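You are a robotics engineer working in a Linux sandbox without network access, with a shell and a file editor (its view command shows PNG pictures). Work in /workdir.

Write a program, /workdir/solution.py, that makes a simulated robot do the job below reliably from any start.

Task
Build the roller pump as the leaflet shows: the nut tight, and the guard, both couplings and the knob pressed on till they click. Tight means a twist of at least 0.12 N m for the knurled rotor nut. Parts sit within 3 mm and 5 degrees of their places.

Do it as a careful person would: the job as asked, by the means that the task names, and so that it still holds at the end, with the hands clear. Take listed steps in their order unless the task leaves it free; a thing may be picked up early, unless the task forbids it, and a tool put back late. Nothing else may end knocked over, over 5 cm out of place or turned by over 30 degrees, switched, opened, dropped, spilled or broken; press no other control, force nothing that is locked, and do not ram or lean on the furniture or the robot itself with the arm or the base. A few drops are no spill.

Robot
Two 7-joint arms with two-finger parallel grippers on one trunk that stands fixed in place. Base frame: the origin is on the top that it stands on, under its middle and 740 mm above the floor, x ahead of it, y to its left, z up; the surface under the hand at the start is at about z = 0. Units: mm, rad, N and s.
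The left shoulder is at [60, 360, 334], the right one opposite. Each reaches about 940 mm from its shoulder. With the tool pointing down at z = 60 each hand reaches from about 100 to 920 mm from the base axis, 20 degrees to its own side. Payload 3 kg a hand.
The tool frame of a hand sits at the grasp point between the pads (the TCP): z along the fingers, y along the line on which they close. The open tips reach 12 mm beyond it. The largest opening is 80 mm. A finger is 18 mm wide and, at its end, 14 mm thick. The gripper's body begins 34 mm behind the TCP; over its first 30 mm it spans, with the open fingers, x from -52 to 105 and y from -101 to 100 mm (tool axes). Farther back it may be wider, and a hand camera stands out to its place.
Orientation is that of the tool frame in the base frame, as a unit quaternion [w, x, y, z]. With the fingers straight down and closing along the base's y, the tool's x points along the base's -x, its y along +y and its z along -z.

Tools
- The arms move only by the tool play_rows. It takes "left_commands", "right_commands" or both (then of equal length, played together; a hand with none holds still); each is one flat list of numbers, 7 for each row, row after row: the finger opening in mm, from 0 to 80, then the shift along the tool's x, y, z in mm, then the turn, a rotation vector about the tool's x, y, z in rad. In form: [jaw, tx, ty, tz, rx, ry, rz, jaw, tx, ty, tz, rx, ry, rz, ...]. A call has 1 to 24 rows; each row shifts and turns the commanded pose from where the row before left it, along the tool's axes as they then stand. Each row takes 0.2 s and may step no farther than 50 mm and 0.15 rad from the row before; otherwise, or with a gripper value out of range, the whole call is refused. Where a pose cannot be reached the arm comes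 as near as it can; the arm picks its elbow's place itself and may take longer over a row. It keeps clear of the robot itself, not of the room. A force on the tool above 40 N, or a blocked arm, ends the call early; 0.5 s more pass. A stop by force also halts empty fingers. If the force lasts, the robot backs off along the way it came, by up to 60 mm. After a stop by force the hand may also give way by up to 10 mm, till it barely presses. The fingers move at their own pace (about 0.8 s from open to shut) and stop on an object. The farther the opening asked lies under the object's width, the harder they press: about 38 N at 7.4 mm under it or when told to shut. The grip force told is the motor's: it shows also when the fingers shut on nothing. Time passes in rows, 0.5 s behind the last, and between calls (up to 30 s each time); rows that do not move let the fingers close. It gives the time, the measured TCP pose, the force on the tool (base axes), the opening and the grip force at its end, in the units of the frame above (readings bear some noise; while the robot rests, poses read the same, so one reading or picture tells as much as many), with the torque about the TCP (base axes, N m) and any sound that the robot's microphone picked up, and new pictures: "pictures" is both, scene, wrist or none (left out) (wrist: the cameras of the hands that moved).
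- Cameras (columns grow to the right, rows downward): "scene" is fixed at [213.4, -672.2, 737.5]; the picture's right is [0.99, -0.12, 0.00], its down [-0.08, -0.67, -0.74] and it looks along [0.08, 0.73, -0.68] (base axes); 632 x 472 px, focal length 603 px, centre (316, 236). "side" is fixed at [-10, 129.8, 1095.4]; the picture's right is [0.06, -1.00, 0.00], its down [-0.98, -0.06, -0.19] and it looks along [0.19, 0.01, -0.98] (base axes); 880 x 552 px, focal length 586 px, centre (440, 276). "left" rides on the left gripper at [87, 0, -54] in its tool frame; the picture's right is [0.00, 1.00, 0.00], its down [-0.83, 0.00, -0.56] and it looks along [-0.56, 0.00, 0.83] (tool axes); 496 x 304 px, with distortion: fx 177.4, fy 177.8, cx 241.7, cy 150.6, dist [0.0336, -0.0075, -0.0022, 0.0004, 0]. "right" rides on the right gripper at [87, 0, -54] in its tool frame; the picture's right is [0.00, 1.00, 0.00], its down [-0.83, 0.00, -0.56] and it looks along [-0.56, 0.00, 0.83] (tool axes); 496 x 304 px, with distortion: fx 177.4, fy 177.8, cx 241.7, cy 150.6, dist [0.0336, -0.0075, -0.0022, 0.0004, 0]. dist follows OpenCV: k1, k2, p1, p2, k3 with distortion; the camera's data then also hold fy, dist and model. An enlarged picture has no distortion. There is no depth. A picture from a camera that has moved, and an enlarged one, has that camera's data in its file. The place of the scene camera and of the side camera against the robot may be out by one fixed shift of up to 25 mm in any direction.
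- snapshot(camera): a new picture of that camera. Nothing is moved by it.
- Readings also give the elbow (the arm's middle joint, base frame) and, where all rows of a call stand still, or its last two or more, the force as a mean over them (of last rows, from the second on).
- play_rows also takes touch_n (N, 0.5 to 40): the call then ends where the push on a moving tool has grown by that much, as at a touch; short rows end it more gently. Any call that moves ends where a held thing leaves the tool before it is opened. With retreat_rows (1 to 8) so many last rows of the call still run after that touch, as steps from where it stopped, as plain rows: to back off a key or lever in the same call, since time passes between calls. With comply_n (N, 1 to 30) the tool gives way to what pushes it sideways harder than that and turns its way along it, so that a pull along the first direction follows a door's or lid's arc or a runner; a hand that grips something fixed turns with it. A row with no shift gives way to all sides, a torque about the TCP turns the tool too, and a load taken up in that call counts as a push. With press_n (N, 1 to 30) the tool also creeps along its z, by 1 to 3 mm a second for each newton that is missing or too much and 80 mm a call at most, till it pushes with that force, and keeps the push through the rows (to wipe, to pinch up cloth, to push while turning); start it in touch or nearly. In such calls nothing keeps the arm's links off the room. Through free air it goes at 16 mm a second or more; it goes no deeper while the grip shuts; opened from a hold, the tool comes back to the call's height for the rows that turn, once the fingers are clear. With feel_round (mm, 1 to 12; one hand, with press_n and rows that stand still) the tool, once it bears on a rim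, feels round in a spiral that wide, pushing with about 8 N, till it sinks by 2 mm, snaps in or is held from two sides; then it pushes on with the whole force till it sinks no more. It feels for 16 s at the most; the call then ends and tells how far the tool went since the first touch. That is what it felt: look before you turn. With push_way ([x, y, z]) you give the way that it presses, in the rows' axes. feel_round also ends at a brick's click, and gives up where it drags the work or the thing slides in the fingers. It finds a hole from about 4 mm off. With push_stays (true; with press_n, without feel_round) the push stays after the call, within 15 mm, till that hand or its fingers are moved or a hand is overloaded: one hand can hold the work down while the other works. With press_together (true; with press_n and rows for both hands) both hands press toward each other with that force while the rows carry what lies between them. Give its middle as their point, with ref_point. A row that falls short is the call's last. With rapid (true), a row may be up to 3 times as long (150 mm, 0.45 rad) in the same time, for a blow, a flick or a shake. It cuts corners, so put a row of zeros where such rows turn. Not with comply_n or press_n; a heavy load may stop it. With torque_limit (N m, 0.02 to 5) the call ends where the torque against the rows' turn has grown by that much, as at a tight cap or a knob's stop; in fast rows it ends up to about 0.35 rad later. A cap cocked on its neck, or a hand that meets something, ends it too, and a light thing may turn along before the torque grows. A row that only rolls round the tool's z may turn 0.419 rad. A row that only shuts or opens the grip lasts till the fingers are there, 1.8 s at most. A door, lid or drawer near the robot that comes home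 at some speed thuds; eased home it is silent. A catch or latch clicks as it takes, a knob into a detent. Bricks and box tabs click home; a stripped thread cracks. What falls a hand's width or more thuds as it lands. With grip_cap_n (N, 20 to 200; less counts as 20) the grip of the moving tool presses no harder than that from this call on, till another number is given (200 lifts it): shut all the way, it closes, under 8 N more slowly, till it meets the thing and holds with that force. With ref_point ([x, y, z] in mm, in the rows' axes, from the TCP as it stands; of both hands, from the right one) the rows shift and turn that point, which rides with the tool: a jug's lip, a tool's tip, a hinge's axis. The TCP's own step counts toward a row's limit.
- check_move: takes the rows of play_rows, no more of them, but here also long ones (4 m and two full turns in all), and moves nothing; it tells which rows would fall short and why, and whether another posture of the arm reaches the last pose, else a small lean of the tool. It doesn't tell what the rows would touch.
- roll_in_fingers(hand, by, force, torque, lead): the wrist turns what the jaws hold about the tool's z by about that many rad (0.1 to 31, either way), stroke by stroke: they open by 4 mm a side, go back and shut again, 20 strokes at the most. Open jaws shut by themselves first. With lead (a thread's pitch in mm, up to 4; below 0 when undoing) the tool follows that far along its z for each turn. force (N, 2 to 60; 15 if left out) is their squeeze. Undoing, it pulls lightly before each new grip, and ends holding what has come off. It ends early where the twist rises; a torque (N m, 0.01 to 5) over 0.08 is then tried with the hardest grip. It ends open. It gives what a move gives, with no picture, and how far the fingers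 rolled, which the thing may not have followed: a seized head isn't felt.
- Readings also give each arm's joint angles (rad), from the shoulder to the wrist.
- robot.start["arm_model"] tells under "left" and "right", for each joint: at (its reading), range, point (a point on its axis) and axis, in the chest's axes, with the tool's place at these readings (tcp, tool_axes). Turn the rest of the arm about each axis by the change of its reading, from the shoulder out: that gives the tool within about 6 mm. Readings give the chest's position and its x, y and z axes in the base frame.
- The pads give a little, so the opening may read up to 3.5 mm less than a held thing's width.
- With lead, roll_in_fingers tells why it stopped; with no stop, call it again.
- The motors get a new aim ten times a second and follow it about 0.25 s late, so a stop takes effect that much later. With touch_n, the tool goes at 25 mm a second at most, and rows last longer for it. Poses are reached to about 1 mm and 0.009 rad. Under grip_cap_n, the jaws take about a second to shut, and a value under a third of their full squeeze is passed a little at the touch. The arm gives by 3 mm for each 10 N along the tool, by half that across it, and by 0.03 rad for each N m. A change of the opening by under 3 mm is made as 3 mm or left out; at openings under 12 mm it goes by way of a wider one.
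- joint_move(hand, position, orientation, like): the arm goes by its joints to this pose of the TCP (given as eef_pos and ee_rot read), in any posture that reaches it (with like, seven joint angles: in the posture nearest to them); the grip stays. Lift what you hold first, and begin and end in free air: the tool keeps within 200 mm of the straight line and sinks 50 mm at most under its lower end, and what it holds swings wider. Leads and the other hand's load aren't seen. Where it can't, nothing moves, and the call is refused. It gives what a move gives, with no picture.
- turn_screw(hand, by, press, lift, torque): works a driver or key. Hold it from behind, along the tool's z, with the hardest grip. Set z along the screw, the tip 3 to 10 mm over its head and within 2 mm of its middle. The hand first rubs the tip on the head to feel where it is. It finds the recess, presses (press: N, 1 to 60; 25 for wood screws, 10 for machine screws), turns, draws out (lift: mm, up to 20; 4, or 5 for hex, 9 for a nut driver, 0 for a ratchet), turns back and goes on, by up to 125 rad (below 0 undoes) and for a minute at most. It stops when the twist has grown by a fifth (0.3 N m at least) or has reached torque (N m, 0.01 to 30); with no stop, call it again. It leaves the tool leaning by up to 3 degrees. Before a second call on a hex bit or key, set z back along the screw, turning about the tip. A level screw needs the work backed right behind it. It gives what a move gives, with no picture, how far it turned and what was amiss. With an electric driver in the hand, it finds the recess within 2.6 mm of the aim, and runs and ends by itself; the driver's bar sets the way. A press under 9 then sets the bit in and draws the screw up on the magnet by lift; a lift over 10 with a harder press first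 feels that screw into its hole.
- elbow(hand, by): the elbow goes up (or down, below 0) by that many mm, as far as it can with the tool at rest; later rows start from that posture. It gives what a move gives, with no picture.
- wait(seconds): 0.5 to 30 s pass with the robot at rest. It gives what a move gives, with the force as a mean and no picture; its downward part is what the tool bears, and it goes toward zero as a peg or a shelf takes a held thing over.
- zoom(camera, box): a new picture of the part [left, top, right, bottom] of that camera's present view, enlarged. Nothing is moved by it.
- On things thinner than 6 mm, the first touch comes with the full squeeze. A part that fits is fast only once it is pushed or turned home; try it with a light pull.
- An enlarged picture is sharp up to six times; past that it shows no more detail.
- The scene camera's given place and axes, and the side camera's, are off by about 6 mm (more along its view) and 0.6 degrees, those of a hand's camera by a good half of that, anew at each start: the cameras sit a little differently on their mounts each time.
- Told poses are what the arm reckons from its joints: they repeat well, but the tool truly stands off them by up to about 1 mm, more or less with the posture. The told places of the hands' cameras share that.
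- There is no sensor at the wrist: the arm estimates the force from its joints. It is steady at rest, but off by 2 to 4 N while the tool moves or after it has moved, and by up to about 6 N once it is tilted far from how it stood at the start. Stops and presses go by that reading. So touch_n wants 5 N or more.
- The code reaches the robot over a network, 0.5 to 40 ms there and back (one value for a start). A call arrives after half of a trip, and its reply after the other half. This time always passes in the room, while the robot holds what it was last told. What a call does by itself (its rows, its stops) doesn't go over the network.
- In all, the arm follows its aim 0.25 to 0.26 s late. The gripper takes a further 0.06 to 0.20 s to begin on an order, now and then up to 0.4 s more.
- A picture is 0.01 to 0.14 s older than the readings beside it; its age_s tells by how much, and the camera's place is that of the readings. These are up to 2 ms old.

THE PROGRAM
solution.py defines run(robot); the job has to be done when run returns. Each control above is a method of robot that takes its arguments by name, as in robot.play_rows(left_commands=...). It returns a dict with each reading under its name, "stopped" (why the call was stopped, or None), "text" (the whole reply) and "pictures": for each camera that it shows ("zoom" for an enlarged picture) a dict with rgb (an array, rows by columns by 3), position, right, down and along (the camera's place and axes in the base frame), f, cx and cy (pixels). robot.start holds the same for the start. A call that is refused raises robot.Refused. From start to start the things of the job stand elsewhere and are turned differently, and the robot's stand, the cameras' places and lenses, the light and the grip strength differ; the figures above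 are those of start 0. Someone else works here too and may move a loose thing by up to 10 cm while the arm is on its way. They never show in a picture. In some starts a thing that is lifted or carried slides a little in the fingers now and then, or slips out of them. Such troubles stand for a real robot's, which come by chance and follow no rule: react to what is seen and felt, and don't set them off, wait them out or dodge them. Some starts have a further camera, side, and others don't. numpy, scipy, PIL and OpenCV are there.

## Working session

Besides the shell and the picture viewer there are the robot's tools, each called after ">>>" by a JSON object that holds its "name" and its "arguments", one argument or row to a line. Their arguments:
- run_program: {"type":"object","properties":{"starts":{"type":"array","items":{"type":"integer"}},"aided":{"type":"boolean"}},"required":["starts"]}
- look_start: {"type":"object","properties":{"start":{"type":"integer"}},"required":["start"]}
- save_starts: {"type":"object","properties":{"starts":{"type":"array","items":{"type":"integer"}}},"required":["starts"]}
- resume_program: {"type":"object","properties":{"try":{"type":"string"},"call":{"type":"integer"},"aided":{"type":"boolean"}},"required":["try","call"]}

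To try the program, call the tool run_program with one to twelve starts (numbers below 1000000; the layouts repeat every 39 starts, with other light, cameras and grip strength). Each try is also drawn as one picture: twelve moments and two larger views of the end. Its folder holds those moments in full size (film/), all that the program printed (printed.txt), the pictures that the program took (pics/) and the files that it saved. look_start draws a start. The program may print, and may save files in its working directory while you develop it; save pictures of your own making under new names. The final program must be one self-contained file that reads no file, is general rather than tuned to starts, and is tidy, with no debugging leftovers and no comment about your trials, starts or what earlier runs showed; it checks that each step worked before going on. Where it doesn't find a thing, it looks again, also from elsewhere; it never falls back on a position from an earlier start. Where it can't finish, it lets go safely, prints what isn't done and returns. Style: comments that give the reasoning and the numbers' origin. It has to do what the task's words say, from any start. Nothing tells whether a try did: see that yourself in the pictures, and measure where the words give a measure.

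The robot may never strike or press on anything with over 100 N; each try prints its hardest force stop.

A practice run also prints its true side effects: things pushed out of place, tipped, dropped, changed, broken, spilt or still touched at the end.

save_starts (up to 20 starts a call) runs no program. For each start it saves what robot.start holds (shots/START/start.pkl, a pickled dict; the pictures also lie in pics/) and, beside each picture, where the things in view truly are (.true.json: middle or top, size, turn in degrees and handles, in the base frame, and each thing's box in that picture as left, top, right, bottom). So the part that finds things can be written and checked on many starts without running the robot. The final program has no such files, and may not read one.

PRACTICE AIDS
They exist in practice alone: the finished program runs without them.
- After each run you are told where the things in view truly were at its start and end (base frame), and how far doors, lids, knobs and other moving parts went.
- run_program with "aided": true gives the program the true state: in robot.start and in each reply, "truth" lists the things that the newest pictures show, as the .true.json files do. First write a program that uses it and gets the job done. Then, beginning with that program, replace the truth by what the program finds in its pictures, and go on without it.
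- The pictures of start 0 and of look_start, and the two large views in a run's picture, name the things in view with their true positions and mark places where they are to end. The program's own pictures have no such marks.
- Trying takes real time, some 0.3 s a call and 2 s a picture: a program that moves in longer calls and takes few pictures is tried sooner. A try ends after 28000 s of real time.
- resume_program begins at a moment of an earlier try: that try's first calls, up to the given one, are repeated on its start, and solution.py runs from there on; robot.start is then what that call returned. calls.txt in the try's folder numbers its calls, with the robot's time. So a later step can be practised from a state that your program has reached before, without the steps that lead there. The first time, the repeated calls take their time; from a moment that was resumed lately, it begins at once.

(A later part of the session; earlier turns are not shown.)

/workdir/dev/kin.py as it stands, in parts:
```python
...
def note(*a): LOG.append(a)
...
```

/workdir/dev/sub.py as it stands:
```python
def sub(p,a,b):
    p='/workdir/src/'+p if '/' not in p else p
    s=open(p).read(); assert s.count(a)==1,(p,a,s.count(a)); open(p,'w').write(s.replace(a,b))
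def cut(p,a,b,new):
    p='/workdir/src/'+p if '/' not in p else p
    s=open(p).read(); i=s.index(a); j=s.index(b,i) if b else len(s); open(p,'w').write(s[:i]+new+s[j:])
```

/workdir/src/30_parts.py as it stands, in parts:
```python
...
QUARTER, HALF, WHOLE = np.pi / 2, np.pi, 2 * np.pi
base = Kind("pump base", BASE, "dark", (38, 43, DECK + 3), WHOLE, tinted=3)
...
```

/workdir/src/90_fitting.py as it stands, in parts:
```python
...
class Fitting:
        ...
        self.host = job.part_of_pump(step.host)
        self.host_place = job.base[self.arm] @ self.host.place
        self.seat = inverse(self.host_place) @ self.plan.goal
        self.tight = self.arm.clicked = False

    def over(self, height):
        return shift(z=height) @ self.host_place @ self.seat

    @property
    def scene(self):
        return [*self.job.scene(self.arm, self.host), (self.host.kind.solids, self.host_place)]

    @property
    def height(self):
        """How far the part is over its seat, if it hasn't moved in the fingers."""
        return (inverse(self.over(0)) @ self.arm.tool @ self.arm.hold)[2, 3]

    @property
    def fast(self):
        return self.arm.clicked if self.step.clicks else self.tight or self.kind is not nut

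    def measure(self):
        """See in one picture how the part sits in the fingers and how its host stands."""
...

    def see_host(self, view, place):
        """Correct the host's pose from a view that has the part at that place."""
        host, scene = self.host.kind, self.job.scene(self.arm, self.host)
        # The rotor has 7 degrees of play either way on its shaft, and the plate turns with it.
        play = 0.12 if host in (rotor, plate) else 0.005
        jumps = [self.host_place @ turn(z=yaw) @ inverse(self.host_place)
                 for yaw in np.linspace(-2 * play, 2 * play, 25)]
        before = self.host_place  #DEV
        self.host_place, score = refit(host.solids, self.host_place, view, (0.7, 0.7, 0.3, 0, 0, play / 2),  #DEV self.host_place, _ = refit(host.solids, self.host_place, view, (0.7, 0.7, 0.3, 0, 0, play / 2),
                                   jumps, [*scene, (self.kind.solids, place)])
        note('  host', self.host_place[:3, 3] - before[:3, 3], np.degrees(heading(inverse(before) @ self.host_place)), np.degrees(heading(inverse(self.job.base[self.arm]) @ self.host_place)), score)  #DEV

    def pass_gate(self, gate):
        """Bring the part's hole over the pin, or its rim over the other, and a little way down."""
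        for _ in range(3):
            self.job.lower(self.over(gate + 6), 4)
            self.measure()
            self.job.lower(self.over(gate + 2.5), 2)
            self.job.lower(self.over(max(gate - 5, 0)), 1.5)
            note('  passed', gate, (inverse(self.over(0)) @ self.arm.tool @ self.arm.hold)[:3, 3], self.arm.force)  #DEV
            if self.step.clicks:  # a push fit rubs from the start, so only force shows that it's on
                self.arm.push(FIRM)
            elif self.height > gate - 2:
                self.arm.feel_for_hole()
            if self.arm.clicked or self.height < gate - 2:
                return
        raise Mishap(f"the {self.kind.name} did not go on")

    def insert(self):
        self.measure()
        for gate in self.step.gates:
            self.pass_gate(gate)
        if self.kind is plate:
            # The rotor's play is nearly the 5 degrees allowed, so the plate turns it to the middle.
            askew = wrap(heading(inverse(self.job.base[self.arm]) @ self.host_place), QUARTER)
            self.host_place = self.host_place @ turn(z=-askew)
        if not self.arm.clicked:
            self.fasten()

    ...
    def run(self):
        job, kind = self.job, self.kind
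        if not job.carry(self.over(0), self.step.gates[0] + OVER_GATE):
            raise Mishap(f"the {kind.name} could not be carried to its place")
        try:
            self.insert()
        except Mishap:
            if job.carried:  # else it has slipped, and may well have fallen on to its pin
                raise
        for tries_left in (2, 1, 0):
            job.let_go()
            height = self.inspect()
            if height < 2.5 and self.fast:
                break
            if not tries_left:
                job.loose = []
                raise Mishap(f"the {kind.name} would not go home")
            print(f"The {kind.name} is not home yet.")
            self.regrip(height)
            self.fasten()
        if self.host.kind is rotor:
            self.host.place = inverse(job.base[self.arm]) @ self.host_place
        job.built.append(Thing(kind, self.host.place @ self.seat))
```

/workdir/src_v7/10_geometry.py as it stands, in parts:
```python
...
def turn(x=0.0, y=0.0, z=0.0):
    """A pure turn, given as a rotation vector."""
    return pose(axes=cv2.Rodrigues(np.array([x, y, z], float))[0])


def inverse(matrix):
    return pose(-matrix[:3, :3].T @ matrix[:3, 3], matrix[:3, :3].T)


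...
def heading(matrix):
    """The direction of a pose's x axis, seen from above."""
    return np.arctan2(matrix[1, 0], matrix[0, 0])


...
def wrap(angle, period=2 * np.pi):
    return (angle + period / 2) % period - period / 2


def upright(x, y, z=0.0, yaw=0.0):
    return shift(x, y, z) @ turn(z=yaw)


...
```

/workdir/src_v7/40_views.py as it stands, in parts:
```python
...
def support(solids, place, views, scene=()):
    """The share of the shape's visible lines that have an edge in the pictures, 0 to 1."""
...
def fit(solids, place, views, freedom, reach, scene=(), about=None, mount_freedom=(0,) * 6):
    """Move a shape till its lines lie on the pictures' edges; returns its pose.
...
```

```bash
cd /workdir && cat src/80_bench.py src/85_grips.py
```

```text
# ---------------------------------------------------------------------------------------------
# The bench: both arms, and what is known of the table
# ---------------------------------------------------------------------------------------------

class Unfinished(Exception):
    """The job can't be carried on; the text says why."""


# Places (x, y on the arm's own side) from which a camera looks straight down from 510 mm. The
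# first shows the whole work area; the others show what the pump or the fingers hid from there.
LOOKOUTS = [(410, 230), (370, -20), (400, 470), (270, 60)]
HIGH = 420.0  # the hand's height at the lookouts, well over the leaflets
PARTS = [rotor, roller, plate, nut, cassette, guard, knob, inlet, outlet]


def parking(arm, work=()):
    """A posture out at the arm's side, where the other arm can pass it on its way to work.

    The shoulder is widest across the arm, so the arm points away from a place of work close by.
    """
    distance, bearing, _ = min((arm.polar(place) for place in work), default=(np.inf, 0, 0))
    bearing = np.clip(arm.outward * bearing + HALF, 1.2, 2.6) if distance < 300 else 1.2
    return np.array([arm.linkage.sense * arm.outward * bearing, *TUCKED[1:]])


class Bench:
    def __init__(self, robot):
        self.robot = robot
        self.arms = [Arm(robot, side) for side in ("left", "right")]
        self.busy = None  # the arm that is at work
        self.fixed = [wall([]), ([block(200, 2000, 0, 280)], shift(620))]  # till leaflets are seen
        self.base = {}  # the base's pose as each arm reckons it; they differ by a millimetre
        self.loose = []  # things on the table
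        self.doubted = []  # sightings that came to nothing, each with the trust that is left in it
        self.parted = None  # where the part that is being fitted last left the fingers
        self.errand = None  # the arm that was last sent somewhere, and the pose it was sent to
        self.floor = grid(*WORK_AREA, 10, 0)
        self.bare = None  # for each point of that grid, how far round it the table is bare
        self.built = [Thing(base, pose())]  # the pump so far, placed in the base's frame

    def part_of_pump(self, kind):
        return next(thing for thing in self.built if thing.kind is kind)

    def scene(self, arm, *without):
        """All that could be touched or hide something, as a list of (solids, pose)."""
        scene = list(self.fixed)
        if arm in self.base:
            scene += [(thing.kind.solids, self.base[arm] @ thing.place)
                      for thing in self.built if thing not in without]
        return scene + [(thing.kind.solids, thing.place)
                        for thing in self.loose if thing not in without]

    def table(self, arm):
        """The table's height as this arm reckons it."""
        return self.base[arm][2, 3] - DECK

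    def space(self, arm, opening=80.0, load=(), work=()):
        """The arm's surroundings as they are, or as they will be for work at those places."""
        other, = (each for each in self.arms if each is not arm)
        posture = parking(other, work) if work else other.joints
        return Space(arm, self.scene(arm), bulk(other, posture[None])[0], opening, load)

    def go(self, arm, goal, *onward, jaw=None, load=()):
        """Go through free air to the goal; returns whether the onward poses can follow from there.

        Rows let the upper arm and the forearm roll round by and by. Where that would cramp the
        arm, it goes by its joints instead; with a load it is slower to do so, as that goes higher.
        """
        self.errand = arm, goal
        arm.jaw = arm.jaw if jaw is None else jaw
        space = self.space(arm, max(arm.jaw, arm.width), load)
        posture, strain = space.easiest([goal, *onward])
        path = space.route(goal, onward, min(strain + (6 if len(load) else 2), TOO_MUCH))
        note('   go', arm.side, goal[:3, 3], strain, 'rows' if path else ('swing', posture))  #DEV
        # A load goes at 100 mm a second, so that it isn't thrown far if it slips.
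        stopped = path and arm.move(*path, step=20 if len(load) else 40, rest=1)
        if stopped and "robot's body" not in stopped:
            return False
        by_rows = path and arm.is_at(goal, 15)
        if not (by_rows or strain < TOO_MUCH and space.swing(posture)):
            return False
        if not arm.is_at(goal, 2.5):  # after a stop, the aim is known only to a degree or so
            arm.move(goal, rest=1)
        return arm.is_at(goal, 4) and (by_rows or arm.reaches([goal, *onward], space.opening))

    def use(self, arm, *work):
        """Park the other arm, out of this one's way."""
        self.busy = arm
        for other in self.arms:
            posture = parking(other, work)
            if other is not arm and np.abs(other.joints - posture).max() > 0.2:
                if not self.space(other).swing(posture):
                    self.go(other, other.linkage.tools(posture))

    def overlook(self, arm, lookout):
        """Go to a lookout; returns the whole view and four enlarged quarters, or nothing."""
        x, y = lookout[0], arm.outward * lookout[1]
        # The hand leans by as much as the camera is tilted on it.
        if not self.go(arm, hand_pose((x, y, HIGH), tilt=0.65), jaw=80):
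            return []
        views = [arm.look(ball((x, y, 0), 900))]
        for ahead, aside in itertools.product((120, 420), (y - 170, y + 170)):
            corners = grid((ahead - 160, aside - 200), (ahead + 160, aside + 200), 80, 0)
            views.append(arm.look(corners.reshape(-1, 3)))
        return views

    def survey(self):
        """Find the leaflets and the base, calibrate both cameras on it, then find the parts."""
        TAG[0] = 'survey'  #DEV
        for arm in self.arms:  # the hands may start close together, so each goes to its own side
            arm.move(shift(z=HIGH - arm.aim[2, 3]) @ arm.aim,
                     pose((LOOKOUTS[0][0], arm.shoulder[1], HIGH), arm.aim[:3, :3]))
        views = [view for arm in self.arms for view in self.overlook(arm, LOOKOUTS[0])]
        leaflets = find_leaflets(views[::5])
        self.fixed = [wall(leaflets), *((LEAFLET, place) for place in leaflets)]
        views = [view for k, view in enumerate(views) if k % 5]
        for lookout, arm in itertools.product(LOOKOUTS[1:], self.arms):
            found = sightings([base], views, self.fixed + ROBOT)
            if found and found[0].score > 0.55:
                break
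            self.use(arm)
            views += self.overlook(arm, lookout)[1:]
        else:
            raise Unfinished("the pump's base was not found")
        self.base = {arm: found[0].place for arm in self.arms}
        for arm in self.arms:
            self.use(arm, self.base[arm])
            if not (self.calibrate(arm) or self.calibrate(arm)):
                raise Unfinished(f"the {arm.side} camera could not be calibrated on the base")
        self.take_stock(views)

    def circle(self, arm, middle, radius, count):
        """Views of a place on the pump from all round, the hand leaning this way and that."""
        views = []
        bearing = np.arctan2(*(middle - arm.shoulder)[1::-1])
        choices = list(itertools.product((0, -0.3, 0.3), (-0.3, 0, 0.3, 0.6)))
        for k, twist in enumerate(np.linspace(-2.1, 2.1, count) + arm.wrist_middle):
            # The place lies 100 mm beyond the finger tips, a little towards the camera.
            tools = [hand_pose(middle, bearing - twist + yaw, tilt) @ shift(-25, 0, -110)
                     for yaw, tilt in choices]
            liking = [abs(yaw) + 3 * abs(tilt - (0.6 if k % 2 else -0.3)) for yaw, tilt in choices]
            for _, index in ranked(arm, tools, 80, self.scene(arm), liking)[:5]:
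                if self.go(arm, tools[index], jaw=80):
                    views.append(arm.look(ball(middle, radius)))
                    break
        return views

    def calibrate(self, arm):
        """Find how the hand's camera truly sits, from views of the base; returns whether it did.

        An error of the mount turns with the hand while the base stays put, which tells the two
        apart; the leaning views do so for the error along the tool.
        """
        TAG[0] = 'calibrate'  #DEV
        place = self.base[arm]
        views = self.circle(arm, apply(place, (15, 0, 0)), 85, 6)
        if len(views) < 3:
            return False
        offsets = []
        for view in views:
            # The camera may be 15 mm out. Along its view, that shows only in the ring's size.
            tries = [fit(BASE, slide(BASE, shift(*view.pose[:3, 2] * depth) @ place, view, 16),
                         [view], (5, 5, 5, 0, 0, 0.05), 3) for depth in range(-15, 16, 6)]
            seen = max(tries, key=lambda each: support(BASE, each, [view]))
            offsets += list(seen[:3, 3] - place[:3, 3])
        system = np.vstack([np.hstack([np.eye(3), -view.pose[:3, :3]]) for view in views])
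        error = np.linalg.solve(system.T @ system + 0.01 * np.eye(6), system.T @ offsets)
        arm.camera.mount = arm.camera.mount @ shift(*error[3:])
        self.base[arm] = fit(BASE, shift(*error[:3]) @ place, views, (2, 2, 2, 0.003, 0.003, 0.03),
                             2.5, mount_freedom=(2, 2, 2, 0.01, 0.01, 0.01))
        note('calibrated', arm.side, len(views), 'first', error, 'mount', (inverse(arm.camera.told) @ arm.camera.mount)[:3, 3], np.degrees(rotation_vector(inverse(arm.camera.told) @ arm.camera.mount)), 'base', self.base[arm][:3, 3], np.degrees(heading(self.base[arm])), [round(support(BASE, self.base[arm], [view]), 2) for view in views])  #DEV
        return support(BASE, self.base[arm], views) > 0.6

    def take_stock(self, views):
        """Find the parts that are still to be fitted, and the bare places, in these views."""
        arm, fitted = self.arms[0], [thing.kind for thing in self.built]
        self.loose = []
        scene = self.scene(arm) + ROBOT
        wanted = [kind for kind in PARTS if fitted.count(kind) < (len(PINS) if kind is roller else 1)]
        self.loose = sightings(wanted, views, scene)
        wood = np.zeros(self.floor.shape[:2], bool)
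        for view in views:
            seen = shows(view, self.floor.reshape(-1, 3), scene).reshape(wood.shape)
            wood |= seen & (view.sample(colours(view, scene)["not wood"], view.project(self.floor)) == 0)
        self.bare = 10 * cv2.distanceTransform(np.pad(np.uint8(wood), 1), cv2.DIST_L2, 5)[1:-1, 1:-1]
        note('loose', *[f'{t.kind.name[:3]}{t.middle[0]:.0f},{t.middle[1]:.0f}' + ('L' if t.lying else 'U' if lean(t.place) > 2 else '') + f':{t.score:.2f}' for t in self.loose])  #DEV

    def trust(self, thing):
        """1 for a fresh sighting, and less for each time that it has already come to nothing."""
        return np.prod([left for other, left in self.doubted
                        if other.kind is thing.kind and norm(other.middle - thing.middle) < 10])

    def seek(self, kind):
        """The likeliest loose part of a kind. While there is none or a doubtful one, look again."""
        def belief(thing):
            near = self.parted is not None and norm(thing.middle[:2] - self.parted[:2]) < 150
            return thing.score * (1.5 if near else 1) * self.trust(thing)

        def best():
            return max((thing for thing in self.loose if thing.kind is kind), key=belief,
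                       default=None)

        views = []
        for lookout in LOOKOUTS:
            if best() and self.trust(best()) > 0.5:
                break
            TAG[0] = 'seek'  #DEV
            for arm in self.arms:
                self.use(arm)
                views += self.overlook(arm, lookout)[1:]
            self.take_stock(views)
        if not best() or self.trust(best()) < 0.02:
            raise Unfinished(f"no {kind.name} was found that could be taken")
        return best()


# ---------------------------------------------------------------------------------------------
# Grips
# ---------------------------------------------------------------------------------------------

ROUND = np.arange(24) * WHOLE / 24
SQUARE, EITHER_WAY = ROUND[::6], ROUND[::12]
SPARE = 12.0  # the jaws come this much wider than the part
RELEASE = 4.0  # and let go this much wider, since there is little room on the pump

# A stance is the hand's tilt, how far it hangs back so that only the pads' tips take the part, and
# how far it stays up. Beyond the leaning ones the hand meets the table.
UPRIGHT = [(0, 0, 0)]
LEANING = [(tilt, 0, 0) for tilt in (-0.45, -0.25, 0, 0.3, 0.55, 0.7, 0.85)]
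REACHING = [(-0.45, 6, 0), (0.85, 5, 0), (1.0, 0, 4), (1.0, 5, 4)]
CRAMPED = list(itertools.product((-0.45, -0.25, -0.1, 0.1, 0.3, 0.55, 0.85), (0, 3, 6), (2, 4, 6)))
TIP_OVER = 1.28  # from the first leaning stance to the last; from there a part falls on by itself


@dataclass
class Pinch:
    """Two opposite faces of a part that the pads can take."""
    width: float
    span: tuple  # the heights between which the pads may lie
    yaws: np.ndarray  # the hand's turns against the part
    at: tuple = (0, 0)
    cost: float = 0.0


PINCHES = {
    rotor: [Pinch(13.8, (10, 26), SQUARE), Pinch(48, (1.4, 8), SQUARE, cost=1)],
    roller: [Pinch(20, (3, 15), ROUND)],
    plate: [Pinch(48, (1.4, 6.6), SQUARE)],
    nut: [Pinch(24, (3, 14), ROUND)],
    # By the block, either way across, or by the wall above the hose.
    cassette: [Pinch(52, (24, 39), EITHER_WAY, (60, 0)),
               Pinch(32, (29, 39), EITHER_WAY + QUARTER, (58, 0), 1),
               *(Pinch(6, (29, 39), EITHER_WAY + QUARTER + a, 45 * np.array([np.cos(a), np.sin(a)]), 3)
                 for a in ROUND[4:21:2])],
    guard: [Pinch(36, (10, 23), ROUND)],
    knob: [Pinch(26, (3, 15), ROUND)],
    # Leaning pads reach 13 mm below their middle, so they take a coupling by its body's top.
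    inlet: [Pinch(17, (3, 22), ROUND)],
    outlet: [Pinch(17, (3, 22), ROUND)]}


@dataclass(eq=False)
class Grip:
    """A tool pose in the frame of a part, the part's width there, and how little it is liked."""
    tool: np.ndarray
    width: float
    cost: float
    rough: bool = False  # the pads meet no faces, so the part turns as they close

    def holds(self, arm):
        """Whether the jaws stand at the part's width, less the millimetre that the pads give."""
        return (5 if self.rough else self.width - 3.5) < arm.width < self.width + 1.5


def grip_pose(point, yaw, stance):
    """The tool pose that has the pads over the point, and their lowest corner level with it.

    A pad is taken as a square of 18 mm, with its middle 3 mm beyond the TCP.
    """
    tilt, back, up = stance
    up += 9 * (np.cos(tilt) + abs(np.sin(tilt)))
    return (upright(*point, yaw) @ shift(np.copysign(back, tilt), 0, up)
            @ hand_pose((0, 0, 0), 0, tilt) @ shift(z=-3))


def stance_cost(stance):
    tilt, back, up = stance
    return abs(tilt) + (back + up) / 2


def lowest_grip(thing):
    """The height down to which the pads may come: just clear of what the thing rests on."""
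    return apply(thing.place, thing.kind.hull)[:, 2].min() - SKIN + 1.4


def grips_for(thing, stances):
    """All ways to take the thing by two faces as it rests, with the jaws level."""
    grips, lowest = [], lowest_grip(thing)
    for pinch in PINCHES[thing.kind]:
        ends = apply(thing.place, [(*pinch.at, z) for z in pinch.span])
        point = *ends.mean(0)[:2], max(ends[:, 2].min() - 9 * thing.lying, lowest)
        for yaw, stance in itertools.product(pinch.yaws, stances):
            x, y, z = (thing.place @ turn(z=yaw))[:3, 1]
            if abs(z) < 0.1:
                tool = inverse(thing.place) @ grip_pose(point, np.arctan2(-x, y), stance)
                grips.append(Grip(tool, pinch.width, pinch.cost + stance_cost(stance)))
    return grips


def rough_grips(thing, stances):
    """Ways to take the whole thing between the jaws, from any side."""
    grips, hull = [], apply(thing.place, thing.kind.hull)
    for yaw in ROUND:
        seen = apply(turn(z=-yaw), hull)
        low, high = seen.min(0), seen.max(0)
        point = *apply(turn(z=yaw), (low + high) / 2)[:2], lowest_grip(thing)
        width = high[1] - low[1] + 2 * SKIN
        if width + SPARE <= 80:
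            grips += [Grip(inverse(thing.place) @ grip_pose(point, yaw, stance), width,
                           3 + stance_cost(stance), rough=True) for stance in stances]
    return grips


def tipped(thing, grip):
    """The thing's pose once the hand has leaned over from this grip to the other side."""
    tool = thing.place @ grip.tool
    return tool @ turn(y=-np.copysign(TIP_OVER, tool[2, 0])) @ inverse(grip.tool)


def tipping_grips(thing):
    """The grips with which a part that has fallen over can be tipped back by one face."""
    return [grip for grip in grips_for(thing, (LEANING[0], LEANING[-1]))
            if lean(tipped(thing, grip)) < lean(thing.place) - 1]


def descent(take):
    """The poses that lead down to a grip. From the first, the camera has a clear view of it."""
    return [shift(z=35) @ take @ shift(z=-45), shift(z=35) @ take, take]
```

```bash
cd /workdir && cat src/87_handling.py; cat /tmp/t15.py; cat dev/kin.py
```

```text
# ---------------------------------------------------------------------------------------------
# Taking things up and putting them down
# ---------------------------------------------------------------------------------------------

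class Mishap(Exception):
    """One try at a step went wrong; it may be tried again."""


LIFT = 60.0  # a carried part's foot passes over the tallest loose part, the 49 mm cassette


@dataclass
class Plan:
    cost: float
    arm: Arm
    thing: Thing
    grip: Grip
    goal: np.ndarray  # the part's pose where it is let go


def unseen(arm, tool, kind, place, scene):
    """The share of a part that the scene hides from the hand's camera."""
    eye = apply(tool, arm.camera.mount[:3, 3])
    return hidden_by(scene, apply(place, kind.hull[::7]), eye).mean()


def resting_at(spots, kind, turned):
    """Poses of a part that is turned like that, but faces any way, at the spots; and their costs."""
    rest = kind.resting(pose(axes=turned[:3, :3]))
    return (np.array([upright(*point, yaw) @ rest for point, _ in spots for yaw in ROUND[::2]]),
            np.repeat([cost for _, cost in spots], 12))


class Handling(Bench):
    def __init__(self, robot):
        super().__init__(robot)
        self.carried = None  # the plan for the part that is in the fingers
        self.takers = self.arms  # the arms that have the part's seat in easy reach
        self.failed = []  # errands that went wrong with this part

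    def dislike(self, arm, tools):
        """A cost for each tool pose that is like one where this arm has already failed."""
        costs = np.zeros(len(tools))
        for change in (tools - tool for other, tool in self.failed if other is arm):
            alike = norm(change[:, :3, :3].reshape(-1, 9)) < 0.6  # turned by less than 25 degrees
            costs += (norm(change[:, :3, 3]) < 100) * (1 + 3 * alike)
        return costs

    def options(self, arm, thing, grips, goals_for):
        """Plans for bringing the thing to a goal that touch nothing, with a guess at their cost.

        `goals_for(arm, grip)` gives the poses in which the thing may end, and a cost for each.
        """
        plans, scene, kind = [], self.scene(arm, thing), thing.kind
        takes = np.array([thing.place @ grip.tool for grip in grips])
        for cost, i in ranked(arm, takes, [grip.width + SPARE for grip in grips], self.scene(arm),
                              [grip.cost for grip in grips] + self.dislike(arm, takes)):
            grip = grips[i]
            goals, costs = goals_for(arm, grip)
            puts = goals @ grip.tool
            cost += 5 * unseen(arm, takes[i], kind, thing.place, scene) + (arm is not self.busy)
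            for more, j in ranked(arm, puts, grip.width + RELEASE, scene,
                                  costs + self.dislike(arm, puts))[:3]:
                more += 3 * unseen(arm, puts[j], kind, goals[j], scene)
                plans.append(Plan(cost + more, arm, thing, grip, goals[j]))
        return plans

    def choose(self, thing, grips, height, goals_for, most=np.inf):
        """The easiest plan for either arm, if it costs less than `most`, else None.

        The part comes down on its goal from that height.
        """
        @functools.cache
        def taking(arm, grip):
            first, *down = descent(thing.place @ grip.tool)
            if clearance(between(first, down, 12, 1), grip.width + SPARE, self.scene(arm)).min() < 1:
                return TOO_MUCH
            space = self.space(arm, work=[thing.place])
            return space.easiest([first, *down, shift(z=LIFT) @ down[-1]])[1]

        plans = [plan for arm in self.arms if grips
                 for plan in self.options(arm, thing, grips, goals_for)]
        best, least = None, most
        for plan in sorted(plans, key=lambda plan: plan.cost):
            if plan.cost + (best is not None) > least:
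                break
            strain, put = taking(plan.arm, plan.grip), plan.goal @ plan.grip.tool
            if strain < min(TOO_MUCH, least - plan.cost):
                space = self.space(plan.arm, work=[thing.place, plan.goal])
                more = space.easiest([shift(z=height) @ put, put])[1]
                if more < min(TOO_MUCH, least - plan.cost - strain):
                    best, least = plan, plan.cost + strain + more
        note('  plan', *((best.arm.side, best.cost, least, thing.middle, best.goal[:3, 3], best.grip.width, best.grip.cost, np.pi - lean(best.goal @ best.grip.tool)) if best else ('none', len(plans))))  #DEV
        return best

    def doubt(self, thing, reason, trust=0.8):
        """The mishap to raise where a thing wasn't as it had been seen; it is looked for again."""
        self.doubted.append((thing, trust))
        self.loose = []
        return Mishap(f"the {thing.kind.name} {reason}")

    def confirm(self, arm, thing):
        """Look closely at a thing and correct its pose; returns the view."""
        kind, scene = thing.kind, self.scene(arm, thing)
        TAG[0] = 'pick ' + kind.name; STATE['place'] = thing.place  #DEV
        view = arm.look(ball(thing.middle, kind.radius + 16))
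        seen = settle(kind, thing.place, view, 6, scene)
        note('  hover', seen.middle - thing.middle, seen.score)  #DEV
        if HALF in kind.leans:  # from far above, both ways up look much the same
            flipped = settle(kind, thing.place @ shift(z=kind.height) @ turn(y=HALF), view, 6, scene)
            note('  flipped', flipped.score)  #DEV
            if flipped.score > max(seen.score + 0.1, 0.45):
                thing.place = flipped.place
                raise Mishap(f"the {kind.name} is the other way up")
        if seen.score < 0.45:
            raise self.doubt(thing, "is not where it was seen", 0.3)
        thing.place = seen.place
        return view

    def pick(self, plan):
        """Take the thing up; its pose in the tool frame is left in the arm's `hold`."""
        arm, thing, grip, kind = plan.arm, plan.thing, plan.grip, plan.thing.kind
        self.use(arm, thing.place, plan.goal)
        down = descent(thing.place @ grip.tool)
        if not self.go(arm, *down, shift(z=LIFT) @ down[-1], jaw=grip.width + SPARE):
            raise Mishap(f"the {kind.name} could not be reached")
        views, scene = [self.confirm(arm, thing)], self.scene(arm, thing)
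        take = thing.place @ grip.tool
        arm.move(shift(z=35) @ take)
        if arm.ease(shift(z=12) @ take) or arm.ease(take) and not arm.is_at(take, 2):
            raise self.doubt(thing, "or something near it was in the hand's way")
        STATE['place'] = thing.place  #DEV
        views.append(arm.look(ball(thing.middle, kind.radius + 12)))
        turns = 0.03 if kind.period or thing.lying else 0
        place = fit(kind.solids, thing.place, views, (1, 1, 1, 0, 0, turns), 1.5, scene,
                    about=shift(*thing.middle))
        note('  down', place[:3, 3] - thing.place[:3, 3], [round(support(kind.solids, place, [v], scene), 2) for v in views], (inverse(take) @ arm.tool)[:3, 3])  #DEV
        arm.set_jaw(0)
        note('  gripped', arm.width, arm.joints)  #DEV
        if not grip.holds(arm):
            arm.set_jaw(grip.width + SPARE)
            raise self.doubt(thing, "was not between the fingers")
        # The pads bring the part to their middle, and its faces in line with theirs.
        askew = inverse(arm.tool) @ place @ grip.tool
        arm.hold = (shift(askew[0, 3], 0, askew[2, 3]) @ turn(y=rotation_vector(askew)[1])
                    @ inverse(grip.tool))
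        self.loose.remove(thing)
        self.carried = plan
        arm.move(shift(z=LIFT) @ arm.aim, step=20)
        self.feel()

    def feel(self):
        """Make sure that the carried part is still between the fingers."""
        plan = self.carried
        if not plan.grip.holds(plan.arm) or plan.arm.lost_load:
            self.carried, self.parted = None, plan.arm.tool[:3, 3]
            self.loose = []  # it may have knocked other things about
            raise Mishap(f"the {plan.thing.kind.name} slipped out of the fingers")

    def carry(self, place, height):
        """Bring the carried part to that height over a pose; returns whether it got there."""
        arm, kind = self.carried.arm, self.carried.thing.kind
        put = place @ inverse(arm.hold)
        arrived = self.go(arm, shift(z=height) @ put, put, load=apply(arm.hold, kind.hull))
        self.feel()
        return arrived

    def lower(self, place, step):
        """Ease the carried part to that pose; returns whether it got there without a touch."""
        arm = self.carried.arm
        stopped = arm.ease(place @ inverse(arm.hold), step)
        self.feel()
        return not stopped

    def let_go(self):
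        """Open the fingers a little and draw back till the camera sees the whole part."""
        arm = self.busy
        if self.carried:
            arm.set_jaw(max(self.carried.grip.width + RELEASE, arm.width))
        self.carried, self.parted = None, arm.tool[:3, 3]
        arm.move(shift(z=35) @ arm.aim, step=15)
        arm.move(arm.aim @ shift(z=-30), jaw=max(arm.jaw + 26, 45), rest=3)

    def spots(self, arm, thing):
        """A few points of bare table for a thing, in easy reach for what follows; and their costs."""
        def strain(arm):
            """Easy reach is 360 to 580 mm from the shoulder, and well in front of the mast."""
            beyond = np.abs(norm(points[:, :2] - arm.shoulder[:2]) - 470) - 110
            return np.maximum(beyond, 0) / 30 + np.maximum(220 - points[:, 0], 0) / 120

        points = self.floor.reshape(-1, 3)
        room = np.minimum(self.bare.ravel(), gap(self.scene(arm, thing), points + 4 * UP))
        room -= thing.kind.radius
        # The hand is 200 mm wide and, at a low grip, lower than the pump.
        from_pump = gap([(BASE, self.base[arm])], points + 4 * UP)
        way = norm(points - thing.middle)
        costs = (np.maximum(60 - room, 0) / 10 + np.maximum(130 - from_pump, 0) / 20 + way / 300
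                 + strain(arm) + np.min([strain(taker) for taker in self.takers], 0))
        costs[(room < 15) | (way < 40)] = 1000
        best = []
        for _ in range(5):
            best.append((points[costs.argmin()] + self.table(arm) * UP, costs.min()))
            costs[norm(points - best[-1][0]) < 50] += 1000
        return best

    def staging(self, arm, thing):
        """Poses for a thing that is set down as it rests now, and what each costs then and next."""
        goals, costs = resting_at(self.spots(arm, thing), thing.kind, thing.place)
        grips = tipping_grips(thing) or grips_for(thing, UPRIGHT)
        takes = np.array([goal @ grip.tool for goal in goals for grip in grips])
        onward = np.full(len(goals), 12.0)
        for taker in self.takers if grips else ():
            for cost, i in ranked(taker, takes, max(grip.width for grip in grips) + SPARE,
                                  self.scene(taker, thing)):
                onward[i // len(grips)] = min(onward[i // len(grips)], cost)
        return goals, costs + onward

    def put_down(self, goals):
        """Set the carried part down at the first of the poses that is in reach, else where it is."""
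        arm, kind = self.carried.arm, self.carried.thing.kind
        any(self.carry(goal, LIFT) for goal in goals)
        place = arm.aim @ arm.hold
        place = shift(z=self.table(arm) + SKIN - apply(place, kind.hull)[:, 2].min()) @ place
        if self.lower(shift(z=12) @ place, 4):
            self.lower(shift(z=-1) @ place, 1.5)
        self.let_go()
        self.loose = []  # it may topple or roll, so it has to be looked for

    def fetch(self, thing):
        """Move a part to where it can be taken properly; one that has fallen over is tipped up."""
        spots = {arm: self.spots(arm, thing) for arm in self.arms}
        plan = self.choose(thing, tipping_grips(thing), LIFT,
                           lambda arm, grip: resting_at(spots[arm], thing.kind, tipped(thing, grip)))
        goals = {arm: self.staging(arm, thing) for arm in self.arms if not plan}
        for stances in (LEANING + REACHING, CRAMPED):
            grips = grips_for(thing, stances)
            if thing.kind.period or lean(thing.place) > 0.1:
                grips += rough_grips(thing, stances)
            plan = plan or self.choose(thing, grips, LIFT, lambda arm, _: goals[arm])
        if not plan:
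            raise self.doubt(thing, "is where no hand can get at it", 0.55)
        self.pick(plan)
        self.put_down([plan.goal, thing.place])

    def free_hands(self):
        """After a mishap: rise clear, and put a part that is still held on the table."""
        arm = self.busy
        arm.move(shift(z=LIFT) @ arm.aim, step=10)
        if self.carried:
            self.feel()
            thing, grip = self.carried.thing, self.carried.grip
            goals, costs = self.staging(arm, thing)
            best = ranked(arm, goals @ grip.tool, grip.width + RELEASE, self.scene(arm), costs)
            self.put_down([*(goals[i] for _, i in best[:3]), thing.place])
exec(open('/workdir/dev/lib.py').read())
import types
for run in ('046_start16','046_start25','041_start23','041_start8'):
  for k in range(1,5):
    if not os.path.exists(f'runs/{run}/state{k:02d}.pkl'): continue
    st=pickle.load(open(f'runs/{run}/state{k:02d}.pkl','rb')); kinds={x.name:x for x in [base,*PARTS]}
    built=[Thing(kinds[n],p,s) for n,p,s in st['built']]; out=[]
    for v in loadrun(run,'check roller'):
        B=st['base'][v.d['side']=='right']; seat=B@built[1].place@shift(*STEPS[k].seat)
        if norm(seat[:3,3]-v.d['place'][:3,3])>6: continue
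        f=Fitting.__new__(Fitting); f.kind=roller; f.arm=0; f.host=built[1]; f.seat=shift(*STEPS[k].seat)
        f.job=types.SimpleNamespace(scene=lambda a,*w:[(t.kind.solids,B@t.place) for t in built if t not in w])
        P=v.d['place']; yaw=heading(B@built[1].place); f.host_place=B@built[1].place
        f.see_host(v,f.over(0)); p,s=refit(ROLLER,f.over(0),v,(.3,.3,2,0,0,0),[shift(z=z) for z in np.arange(-3,24.7,.5)],f.scene)
        out.append('%s y%.1f h%.1f s%.2f'%(v.path[-7:-4],np.degrees(heading(inverse(B)@f.host_place)),(inverse(f.over(0))@p)[2,3],s))
    print(run,k,*out[:8],sep=' | ')
"""kin.py LAYOUTS...: the whole job on a kinematic mock, with perception replaced by the truth."""
exec(open('/workdir/dev/lib.py').read().replace("_l = re.match(r' *', _c).group() + (_r.strip() or 'pass') + '\\n'", "_l = re.match(r' *', _c).group() + (_r.strip() or (_c.strip() if re.match(r\" *note\\('  +(plan|go|swing|MISHAP)\", _c) else 'pass')) + '\\n'"))
exec(open('/workdir/dev/layouts.py').read())
from mock import Mock
LOG = []
def note(*a): LOG.append(a)
class Kin(Mock):
    def __init__(s, n):
        Mock.__init__(s, n); s.L = {h: Linkage(s.start, h) for h in ('left', 'right')}; s.hops = 0
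        s.aim = {h: pose(s.st[h + '_eef_pos'], s.R(h)) for h in s.L}; s.held = 0
    def put(s, h, q):
        T = s.L[h].tools(q); r = Rotation.from_matrix(T[:3, :3]).as_quat()
        s.st[h + '_eef_pos'] = list(T[:3, 3]); s.st[h + '_ee_rot'] = [r[3], *r[:3]]; s.st[h + '_joint angles'] = list(q)
    def play_rows(s, pictures='none', **kw):
        s.n += 1
        for h in s.L:
            if h + '_commands' in kw:
                rows = np.reshape(kw[h + '_commands'], (-1, 7)); assert 1 <= len(rows) <= 24; q = np.array([s.st[h + '_joint angles']])
                for r in rows:
                    assert norm(r[1:4]) <= 50 and norm(r[4:]) <= 0.15 and 0 <= r[0] <= 80, r
                    s.aim[h] = moved(s.aim[h], r[1:]); q, miss = s.L[h].solve(s.aim[h], q, 5)
                s.put(h, q[0]); s.st[h + '_gripper_width'] = rows[-1, 0] or s.held
                if miss[0] > 2: s.aim[h] = s.L[h].tools(q[0]); LOG.append(('SHORT', miss[0]))
        return dict(s.st, pictures={}, text='', stopped=None)
    def joint_move(s, hand, position, orientation, like):
        s.hops += 1; s.put(hand, np.array(like)); s.aim[hand] = s.L[hand].tools(np.array(like)); return dict(s.st, pictures={}, text='', stopped=None)
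fit = lambda solids, place, *a, **k: place
Arm.look = lambda *a: None
Handling.confirm = lambda *a: None
def fitting_run(self):
    job = self.job
    if not job.carry(self.over(0), self.step.gates[0] + OVER_GATE): raise Mishap('no carry')
    job.lower(self.over(0), 20); job.let_go(); job.world.remove(self.plan.thing)
    job.built.append(Thing(self.kind, self.host.place @ self.seat))
Fitting.run = fitting_run
_pick, _put = Handling.pick, Handling.put_down
def pick(self, plan): self.robot.held = plan.grip.width - 1; _pick(self, plan)
def put_down(self, goals):
    thing, arm = self.carried.thing, self.carried.arm; lg = self.let_go
    def let_go():
        p = arm.tool @ arm.hold; LOG.append(('FETCH', thing.middle.copy(), p[:3, 3].copy(), arm.side, self.carried.grip, np.arcsin((thing.place @ self.carried.grip.tool)[2, 0])))
        thing.place = upright(*p[:2, 3], 0, heading(p)) if lean(p) < 0.7 else p; lg()
    self.let_go = let_go; _put(self, goals); del self.let_go
def seek(self, kind):
    self.loose = list(self.world); t = [t for t in self.world if t.kind is kind]
    if not t or self.trust(t[0]) < 1: raise Unfinished('no plan')
    return t[0]
Handling.pick, Handling.put_down, Bench.seek = pick, put_down, seek
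def make(s, basexy=None):
    kinds = {k.name: k for k in PARTS}; job = Job(Kin(s)); things, leaflets, (x, y) = LAYOUTS[s]
    if basexy: x, y = basexy
    for arm in job.arms:
        arm.move(shift(z=HIGH - arm.aim[2, 3]) @ arm.aim, pose((LOOKOUTS[0][0], arm.shoulder[1], HIGH), arm.aim[:3, :3]))
    for arm in job.arms: assert job.go(arm, hand_pose((410, arm.outward * 230, HIGH), tilt=0.65), jaw=80)
    P = job.floor.reshape(-1, 3); job.bare = np.minimum(gap(ROBOT, P + 4 * UP), 300).reshape(job.floor.shape[:2])
    job.world = [Thing(kinds[n], np.array(p)) for n, p in things]; job.fixed = [wall(np.array(leaflets))] + [(LEAFLET, np.array(p)) for p in leaflets]
    job.base = {a: upright(x, y, 46, -np.pi / 2) for a in job.arms}
    return job
def whole(s, basexy=None):
    import io; t0 = time.time(); LOG.clear(); job = make(s, basexy); out = []
    for arm in job.arms:
        job.use(arm, job.base[arm]); n = len(job.circle(arm, apply(job.base[arm], (15, 0, 0)), 85, 6))
        if n < 6: out.append(f'circle {arm.side} {n}')
    swings = lambda log: sum(a[0].strip() == 'swing' for a in log); first = swings(LOG)
    for step in STEPS:
        k = len(LOG); name = step.kind.name[:3]
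        try:
            with contextlib.redirect_stdout(io.StringIO()): job.carry_out(step)
        except Unfinished as e:
            t = [t for t in job.world if t.kind is step.kind]
            if t: out.append(f'FAIL {name} {t[0].middle[:2].round()}'); job.world.remove(t[0])
            job.built.append(Thing(step.kind, job.part_of_pump(step.host).place @ shift(*step.seat)))
        for a in LOG[k:]:
            if a[0] == 'FETCH': out.append(f'{name}({a[1][0]:.0f},{a[1][1]:.0f})>({a[2][0]:.0f},{a[2][1]:.0f}) {a[3][0]} t{a[5]:.2f}{"R" * a[4].rough}')
            if a[0].strip() in ('MISHAP', 'SHORT'): out.append(f'{a[0].strip()} {a[1]}'[:50])
            if a[0].strip() == 'swing' and not a[-1]: out.append('NOSWING ' + name)
            if a[0].strip() == 'plan' and a[1] != 'none' and (a[3] > 12 or a[3] - a[2] > 6): out.append(f'{name} c{a[2]:.0f}+{a[3] - a[2]:.0f}')
    return f'{s} {time.time() - t0:.0f}s sw{swings(LOG)}: ' + '; '.join(out)[:420]
if __name__ == '__main__':
    from multiprocessing import Pool
    which = [int(a) for a in sys.argv[1:]] or range(39)
    with Pool(min(len(which), os.cpu_count())) as pool:
        for line in pool.imap(whole, which): print(line, flush=True)
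```

```bash
cd /workdir && export OMP_NUM_THREADS=1 && nproc && cat > /tmp/e1.py <<'EOF'
exec(open('dev/sub.py').read())
cut('src/90_fitting.py', "    def see_host(self, view, place):", "    def pass_gate(", '''    def see_host(self, view, place):
        """Correct the host's pose from a view that has the part at that place."""
        host, starts = self.host.kind, [self.host_place]
        scene = [*self.job.scene(self.arm, self.host), (self.kind.solids, place)]
        # The rotor has 7 degrees of play either way on its shaft, and the plate turns with it.
        if host in (rotor, plate):
            starts += [self.host_place @ turn(z=yaw - self.askew) for yaw in (-0.1, -0.05, 0, 0.05, 0.1)]
        freedom = 0.7, 0.7, 0.3, 0, 0, 0.04 if starts[1:] else 0.003
        before = self.host_place  #DEV
        self.host_place = max((fit(host.solids, start, [view], freedom, 1.5, scene) for start in starts),
                              key=lambda seen: support(host.solids, seen, [view], scene))
        note('  host', self.host_place[:3, 3] - before[:3, 3], np.degrees(heading(inverse(before) @ self.host_place)), np.degrees(self.askew), support(host.solids, self.host_place, [view], scene))  #DEV

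''')
sub('src/90_fitting.py', '''    @property
    def fast(self):''', '''    @property
    def askew(self):
        """How far the host is turned from standing square on the base."""
        return wrap(heading(inverse(self.job.base[self.arm]) @ self.host_place), QUARTER)

    @property
    def fast(self):''')
sub('src/90_fitting.py', '''            askew = wrap(heading(inverse(self.job.base[self.arm]) @ self.host_place), QUARTER)
            self.host_place = self.host_place @ turn(z=-askew)
''', '''            self.host_place = self.host_place @ turn(z=-self.askew)
''')
sub('src/90_fitting.py', '''            self.host.place = inverse(job.base[self.arm]) @ self.host_place
''', '''            yaw = heading(inverse(job.base[self.arm]) @ self.host_place)
            self.host.place = upright(*self.host.place[:3, 3], yaw)
''')
EOF
cat dev/sub.py; python3 /tmp/e1.py && python3 dev/build.py dev && sed -n 75,100p src/90_fitting.py; cat dev/lib.py
```

```text
1
def sub(p,a,b):
    p='/workdir/src/'+p if '/' not in p else p
    s=open(p).read(); assert s.count(a)==1,(p,a,s.count(a)); open(p,'w').write(s.replace(a,b))
def cut(p,a,b,new):
    p='/workdir/src/'+p if '/' not in p else p
    s=open(p).read(); i=s.index(a); j=s.index(b,i) if b else len(s); open(p,'w').write(s[:i]+new+s[j:])
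        TAG[0] = 'gate ' + kind.name; STATE['place'] = self.host_place; STATE['hold'] = arm.hold  #DEV
        view = arm.look(np.vstack([apply(arm.tool @ arm.hold, 1.15 * kind.hull),
                                   ball(self.over(0)[:3, 3], 30)]))
        # One picture tells distance poorly, so the part is taken to slide only by its weight:
        # downwards, and round the line between the pads.
        pads = view.tool @ shift(z=3)
        jumps = [shift(z=-drop) @ pads @ turn(y=swing) @ inverse(pads)
                 for drop in np.arange(-2, 12, 0.5) for swing in np.arange(-0.3, 0.31, 0.02)]
        held, score = refit(kind.solids, view.tool @ arm.hold, view, (0.4, 0.3, 0.4, 0.005, 0.01, 0.005),
                            jumps, self.scene, pads)
        note('  measure', round(self.height, 1), 'held', (inverse(view.tool) @ held)[:3, 3] - arm.hold[:3, 3], np.degrees(rotation_vector(inverse(view.tool) @ held @ inverse(arm.hold)))[1], score)  #DEV
        if score < 0.3:
            raise Mishap(f"the {kind.name} sits badly in the fingers")
        arm.hold = inverse(view.tool) @ held
        self.see_host(view, held)

    def see_host(self, view, place):
        """Correct the host's pose from a view that has the part at that place."""
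        host, starts = self.host.kind, [self.host_place]
        scene = [*self.job.scene(self.arm, self.host), (self.kind.solids, place)]
        # The rotor has 7 degrees of play either way on its shaft, and the plate turns with it.
        if host in (rotor, plate):
            starts += [self.host_place @ turn(z=yaw - self.askew) for yaw in (-0.1, -0.05, 0, 0.05, 0.1)]
        freedom = 0.7, 0.7, 0.3, 0, 0, 0.04 if starts[1:] else 0.003
        before = self.host_place  #DEV
        self.host_place = max((fit(host.solids, start, [view], freedom, 1.5, scene) for start in starts),
"""Loads the program's own code for offline use, plus helpers."""
import sys, glob, pickle, json, os, time, subprocess
import numpy as np, cv2
np.set_printoptions(precision=2, suppress=True, linewidth=200)
sys.path.insert(0, '/workdir/dev')
from mont import mont
_src = ''
import re
for _f in sorted(glob.glob('/workdir/src/*.py')):
    _t = ''
    for _l in open(_f):
        if '#DEV' in _l:
            _c, _r = _l.split('#DEV', 1)
            _l = re.match(r' *', _c).group() + (_r.strip() or 'pass') + '\n'
        _t += _l
    exec(compile(_t, _f, 'exec'))
class Cam: pass
def load(path, camera=None):
    d = pickle.load(open(path, 'rb'))
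    if camera is None:
        camera = Cam(); camera.mount = d['mount'].copy(); camera.told = d['told']
    v = View(d['picture'], d['tool'], camera, [(fingers(d['width']), d['tool'])]); v.d = d; v.path = path
    return v
def loadrun(run, tag=None, side=None):
    out = []
    for p in sorted(glob.glob(f'/workdir/runs/{run}/v*.pkl')):
        v = load(p)
        if (tag is None or tag in v.d['tag']) and side in (None, v.d['side']): out.append(v)
    return out
def truth(start):
    things = {}
    for p in glob.glob(f'/workdir/shots/{start % 39}/pics/*.true.json'):
        for th in json.load(open(p))['things']: things[(th['name'], tuple(th['centre']))] = th
    return list(things.values())
def bgr(v): return v.rgb[:, :, ::-1].copy()
def draw(v, solids, place, im=None, scene=(), colour=(0, 255, 0), scale=1):
    if im is None:
        im = bgr(v)
        if scale != 1: im = cv2.resize(im, None, fx=scale, fy=scale, interpolation=cv2.INTER_CUBIC)
    P, _ = v.edges(solids, place, scene)
    for u in (v.project(P) + 0.5) * scale - 0.5: cv2.circle(im, tuple(np.round(u * 16).astype(int)), 10, colour, -1, cv2.LINE_AA, 4)
    return im
```

```bash
cd /workdir && export OMP_NUM_THREADS=1 && sed -i 's/f.job=types.SimpleNamespace(scene/f.job=types.SimpleNamespace(base={0:B},scene/; s/f.host_place=B@built\[1\].place/f.host_place=B@upright(0,0,1.5,heading(built[1].place))/' /tmp/t15.py && time python3 /tmp/t15.py
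```

```text
046_start16 | 1 | 055 y2.3 h0.4 s0.78
046_start16 | 2 | 060 y3.7 h0.5 s0.48 | 061 y4.1 h0.2 s0.55 | 062 y4.3 h1.0 s0.72 | 063 y4.4 h-0.1 s0.79 | 078 y3.6 h18.0 s0.45 | 079 y3.0 h18.0 s0.44 | 080 y2.6 h18.9 s0.64
046_start25 | 1 | 033 y87.7 h1.3 s0.78
046_start25 | 2 | 050 y90.0 h-0.8 s0.46 | 051 y90.1 h-0.7 s0.56 | 052 y90.0 h1.3 s0.75 | 053 y90.3 h0.6 s0.78
046_start25 | 3 | 058 y88.5 h0.8 s0.63
046_start25 | 4 | 063 y84.8 h0.5 s0.75 | 064 y84.8 h0.2 s0.67 | 065 y84.7 h1.2 s0.73 | 066 y84.8 h0.1 s0.83 | 067 y87.2 h0.6 s0.80
041_start23 | 1 | 033 y87.8 h0.9 s0.80
041_start23 | 2 | 049 y88.7 h0.8 s0.85
041_start23 | 3 | 066 y88.8 h0.8 s0.67
041_start23 | 4 | 301 y91.7 h0.6 s0.91
041_start8 | 1 | 033 y178.7 h0.3 s0.87
041_start8 | 2 | 038 y-179.4 h0.7 s0.76
041_start8 | 3 | 043 y179.9 h0.9 s0.87
041_start8 | 4 | 048 y-179.9 h0.5 s0.85
real	0m32.021s
user	0m31.668s
sys	0m2.186s
```

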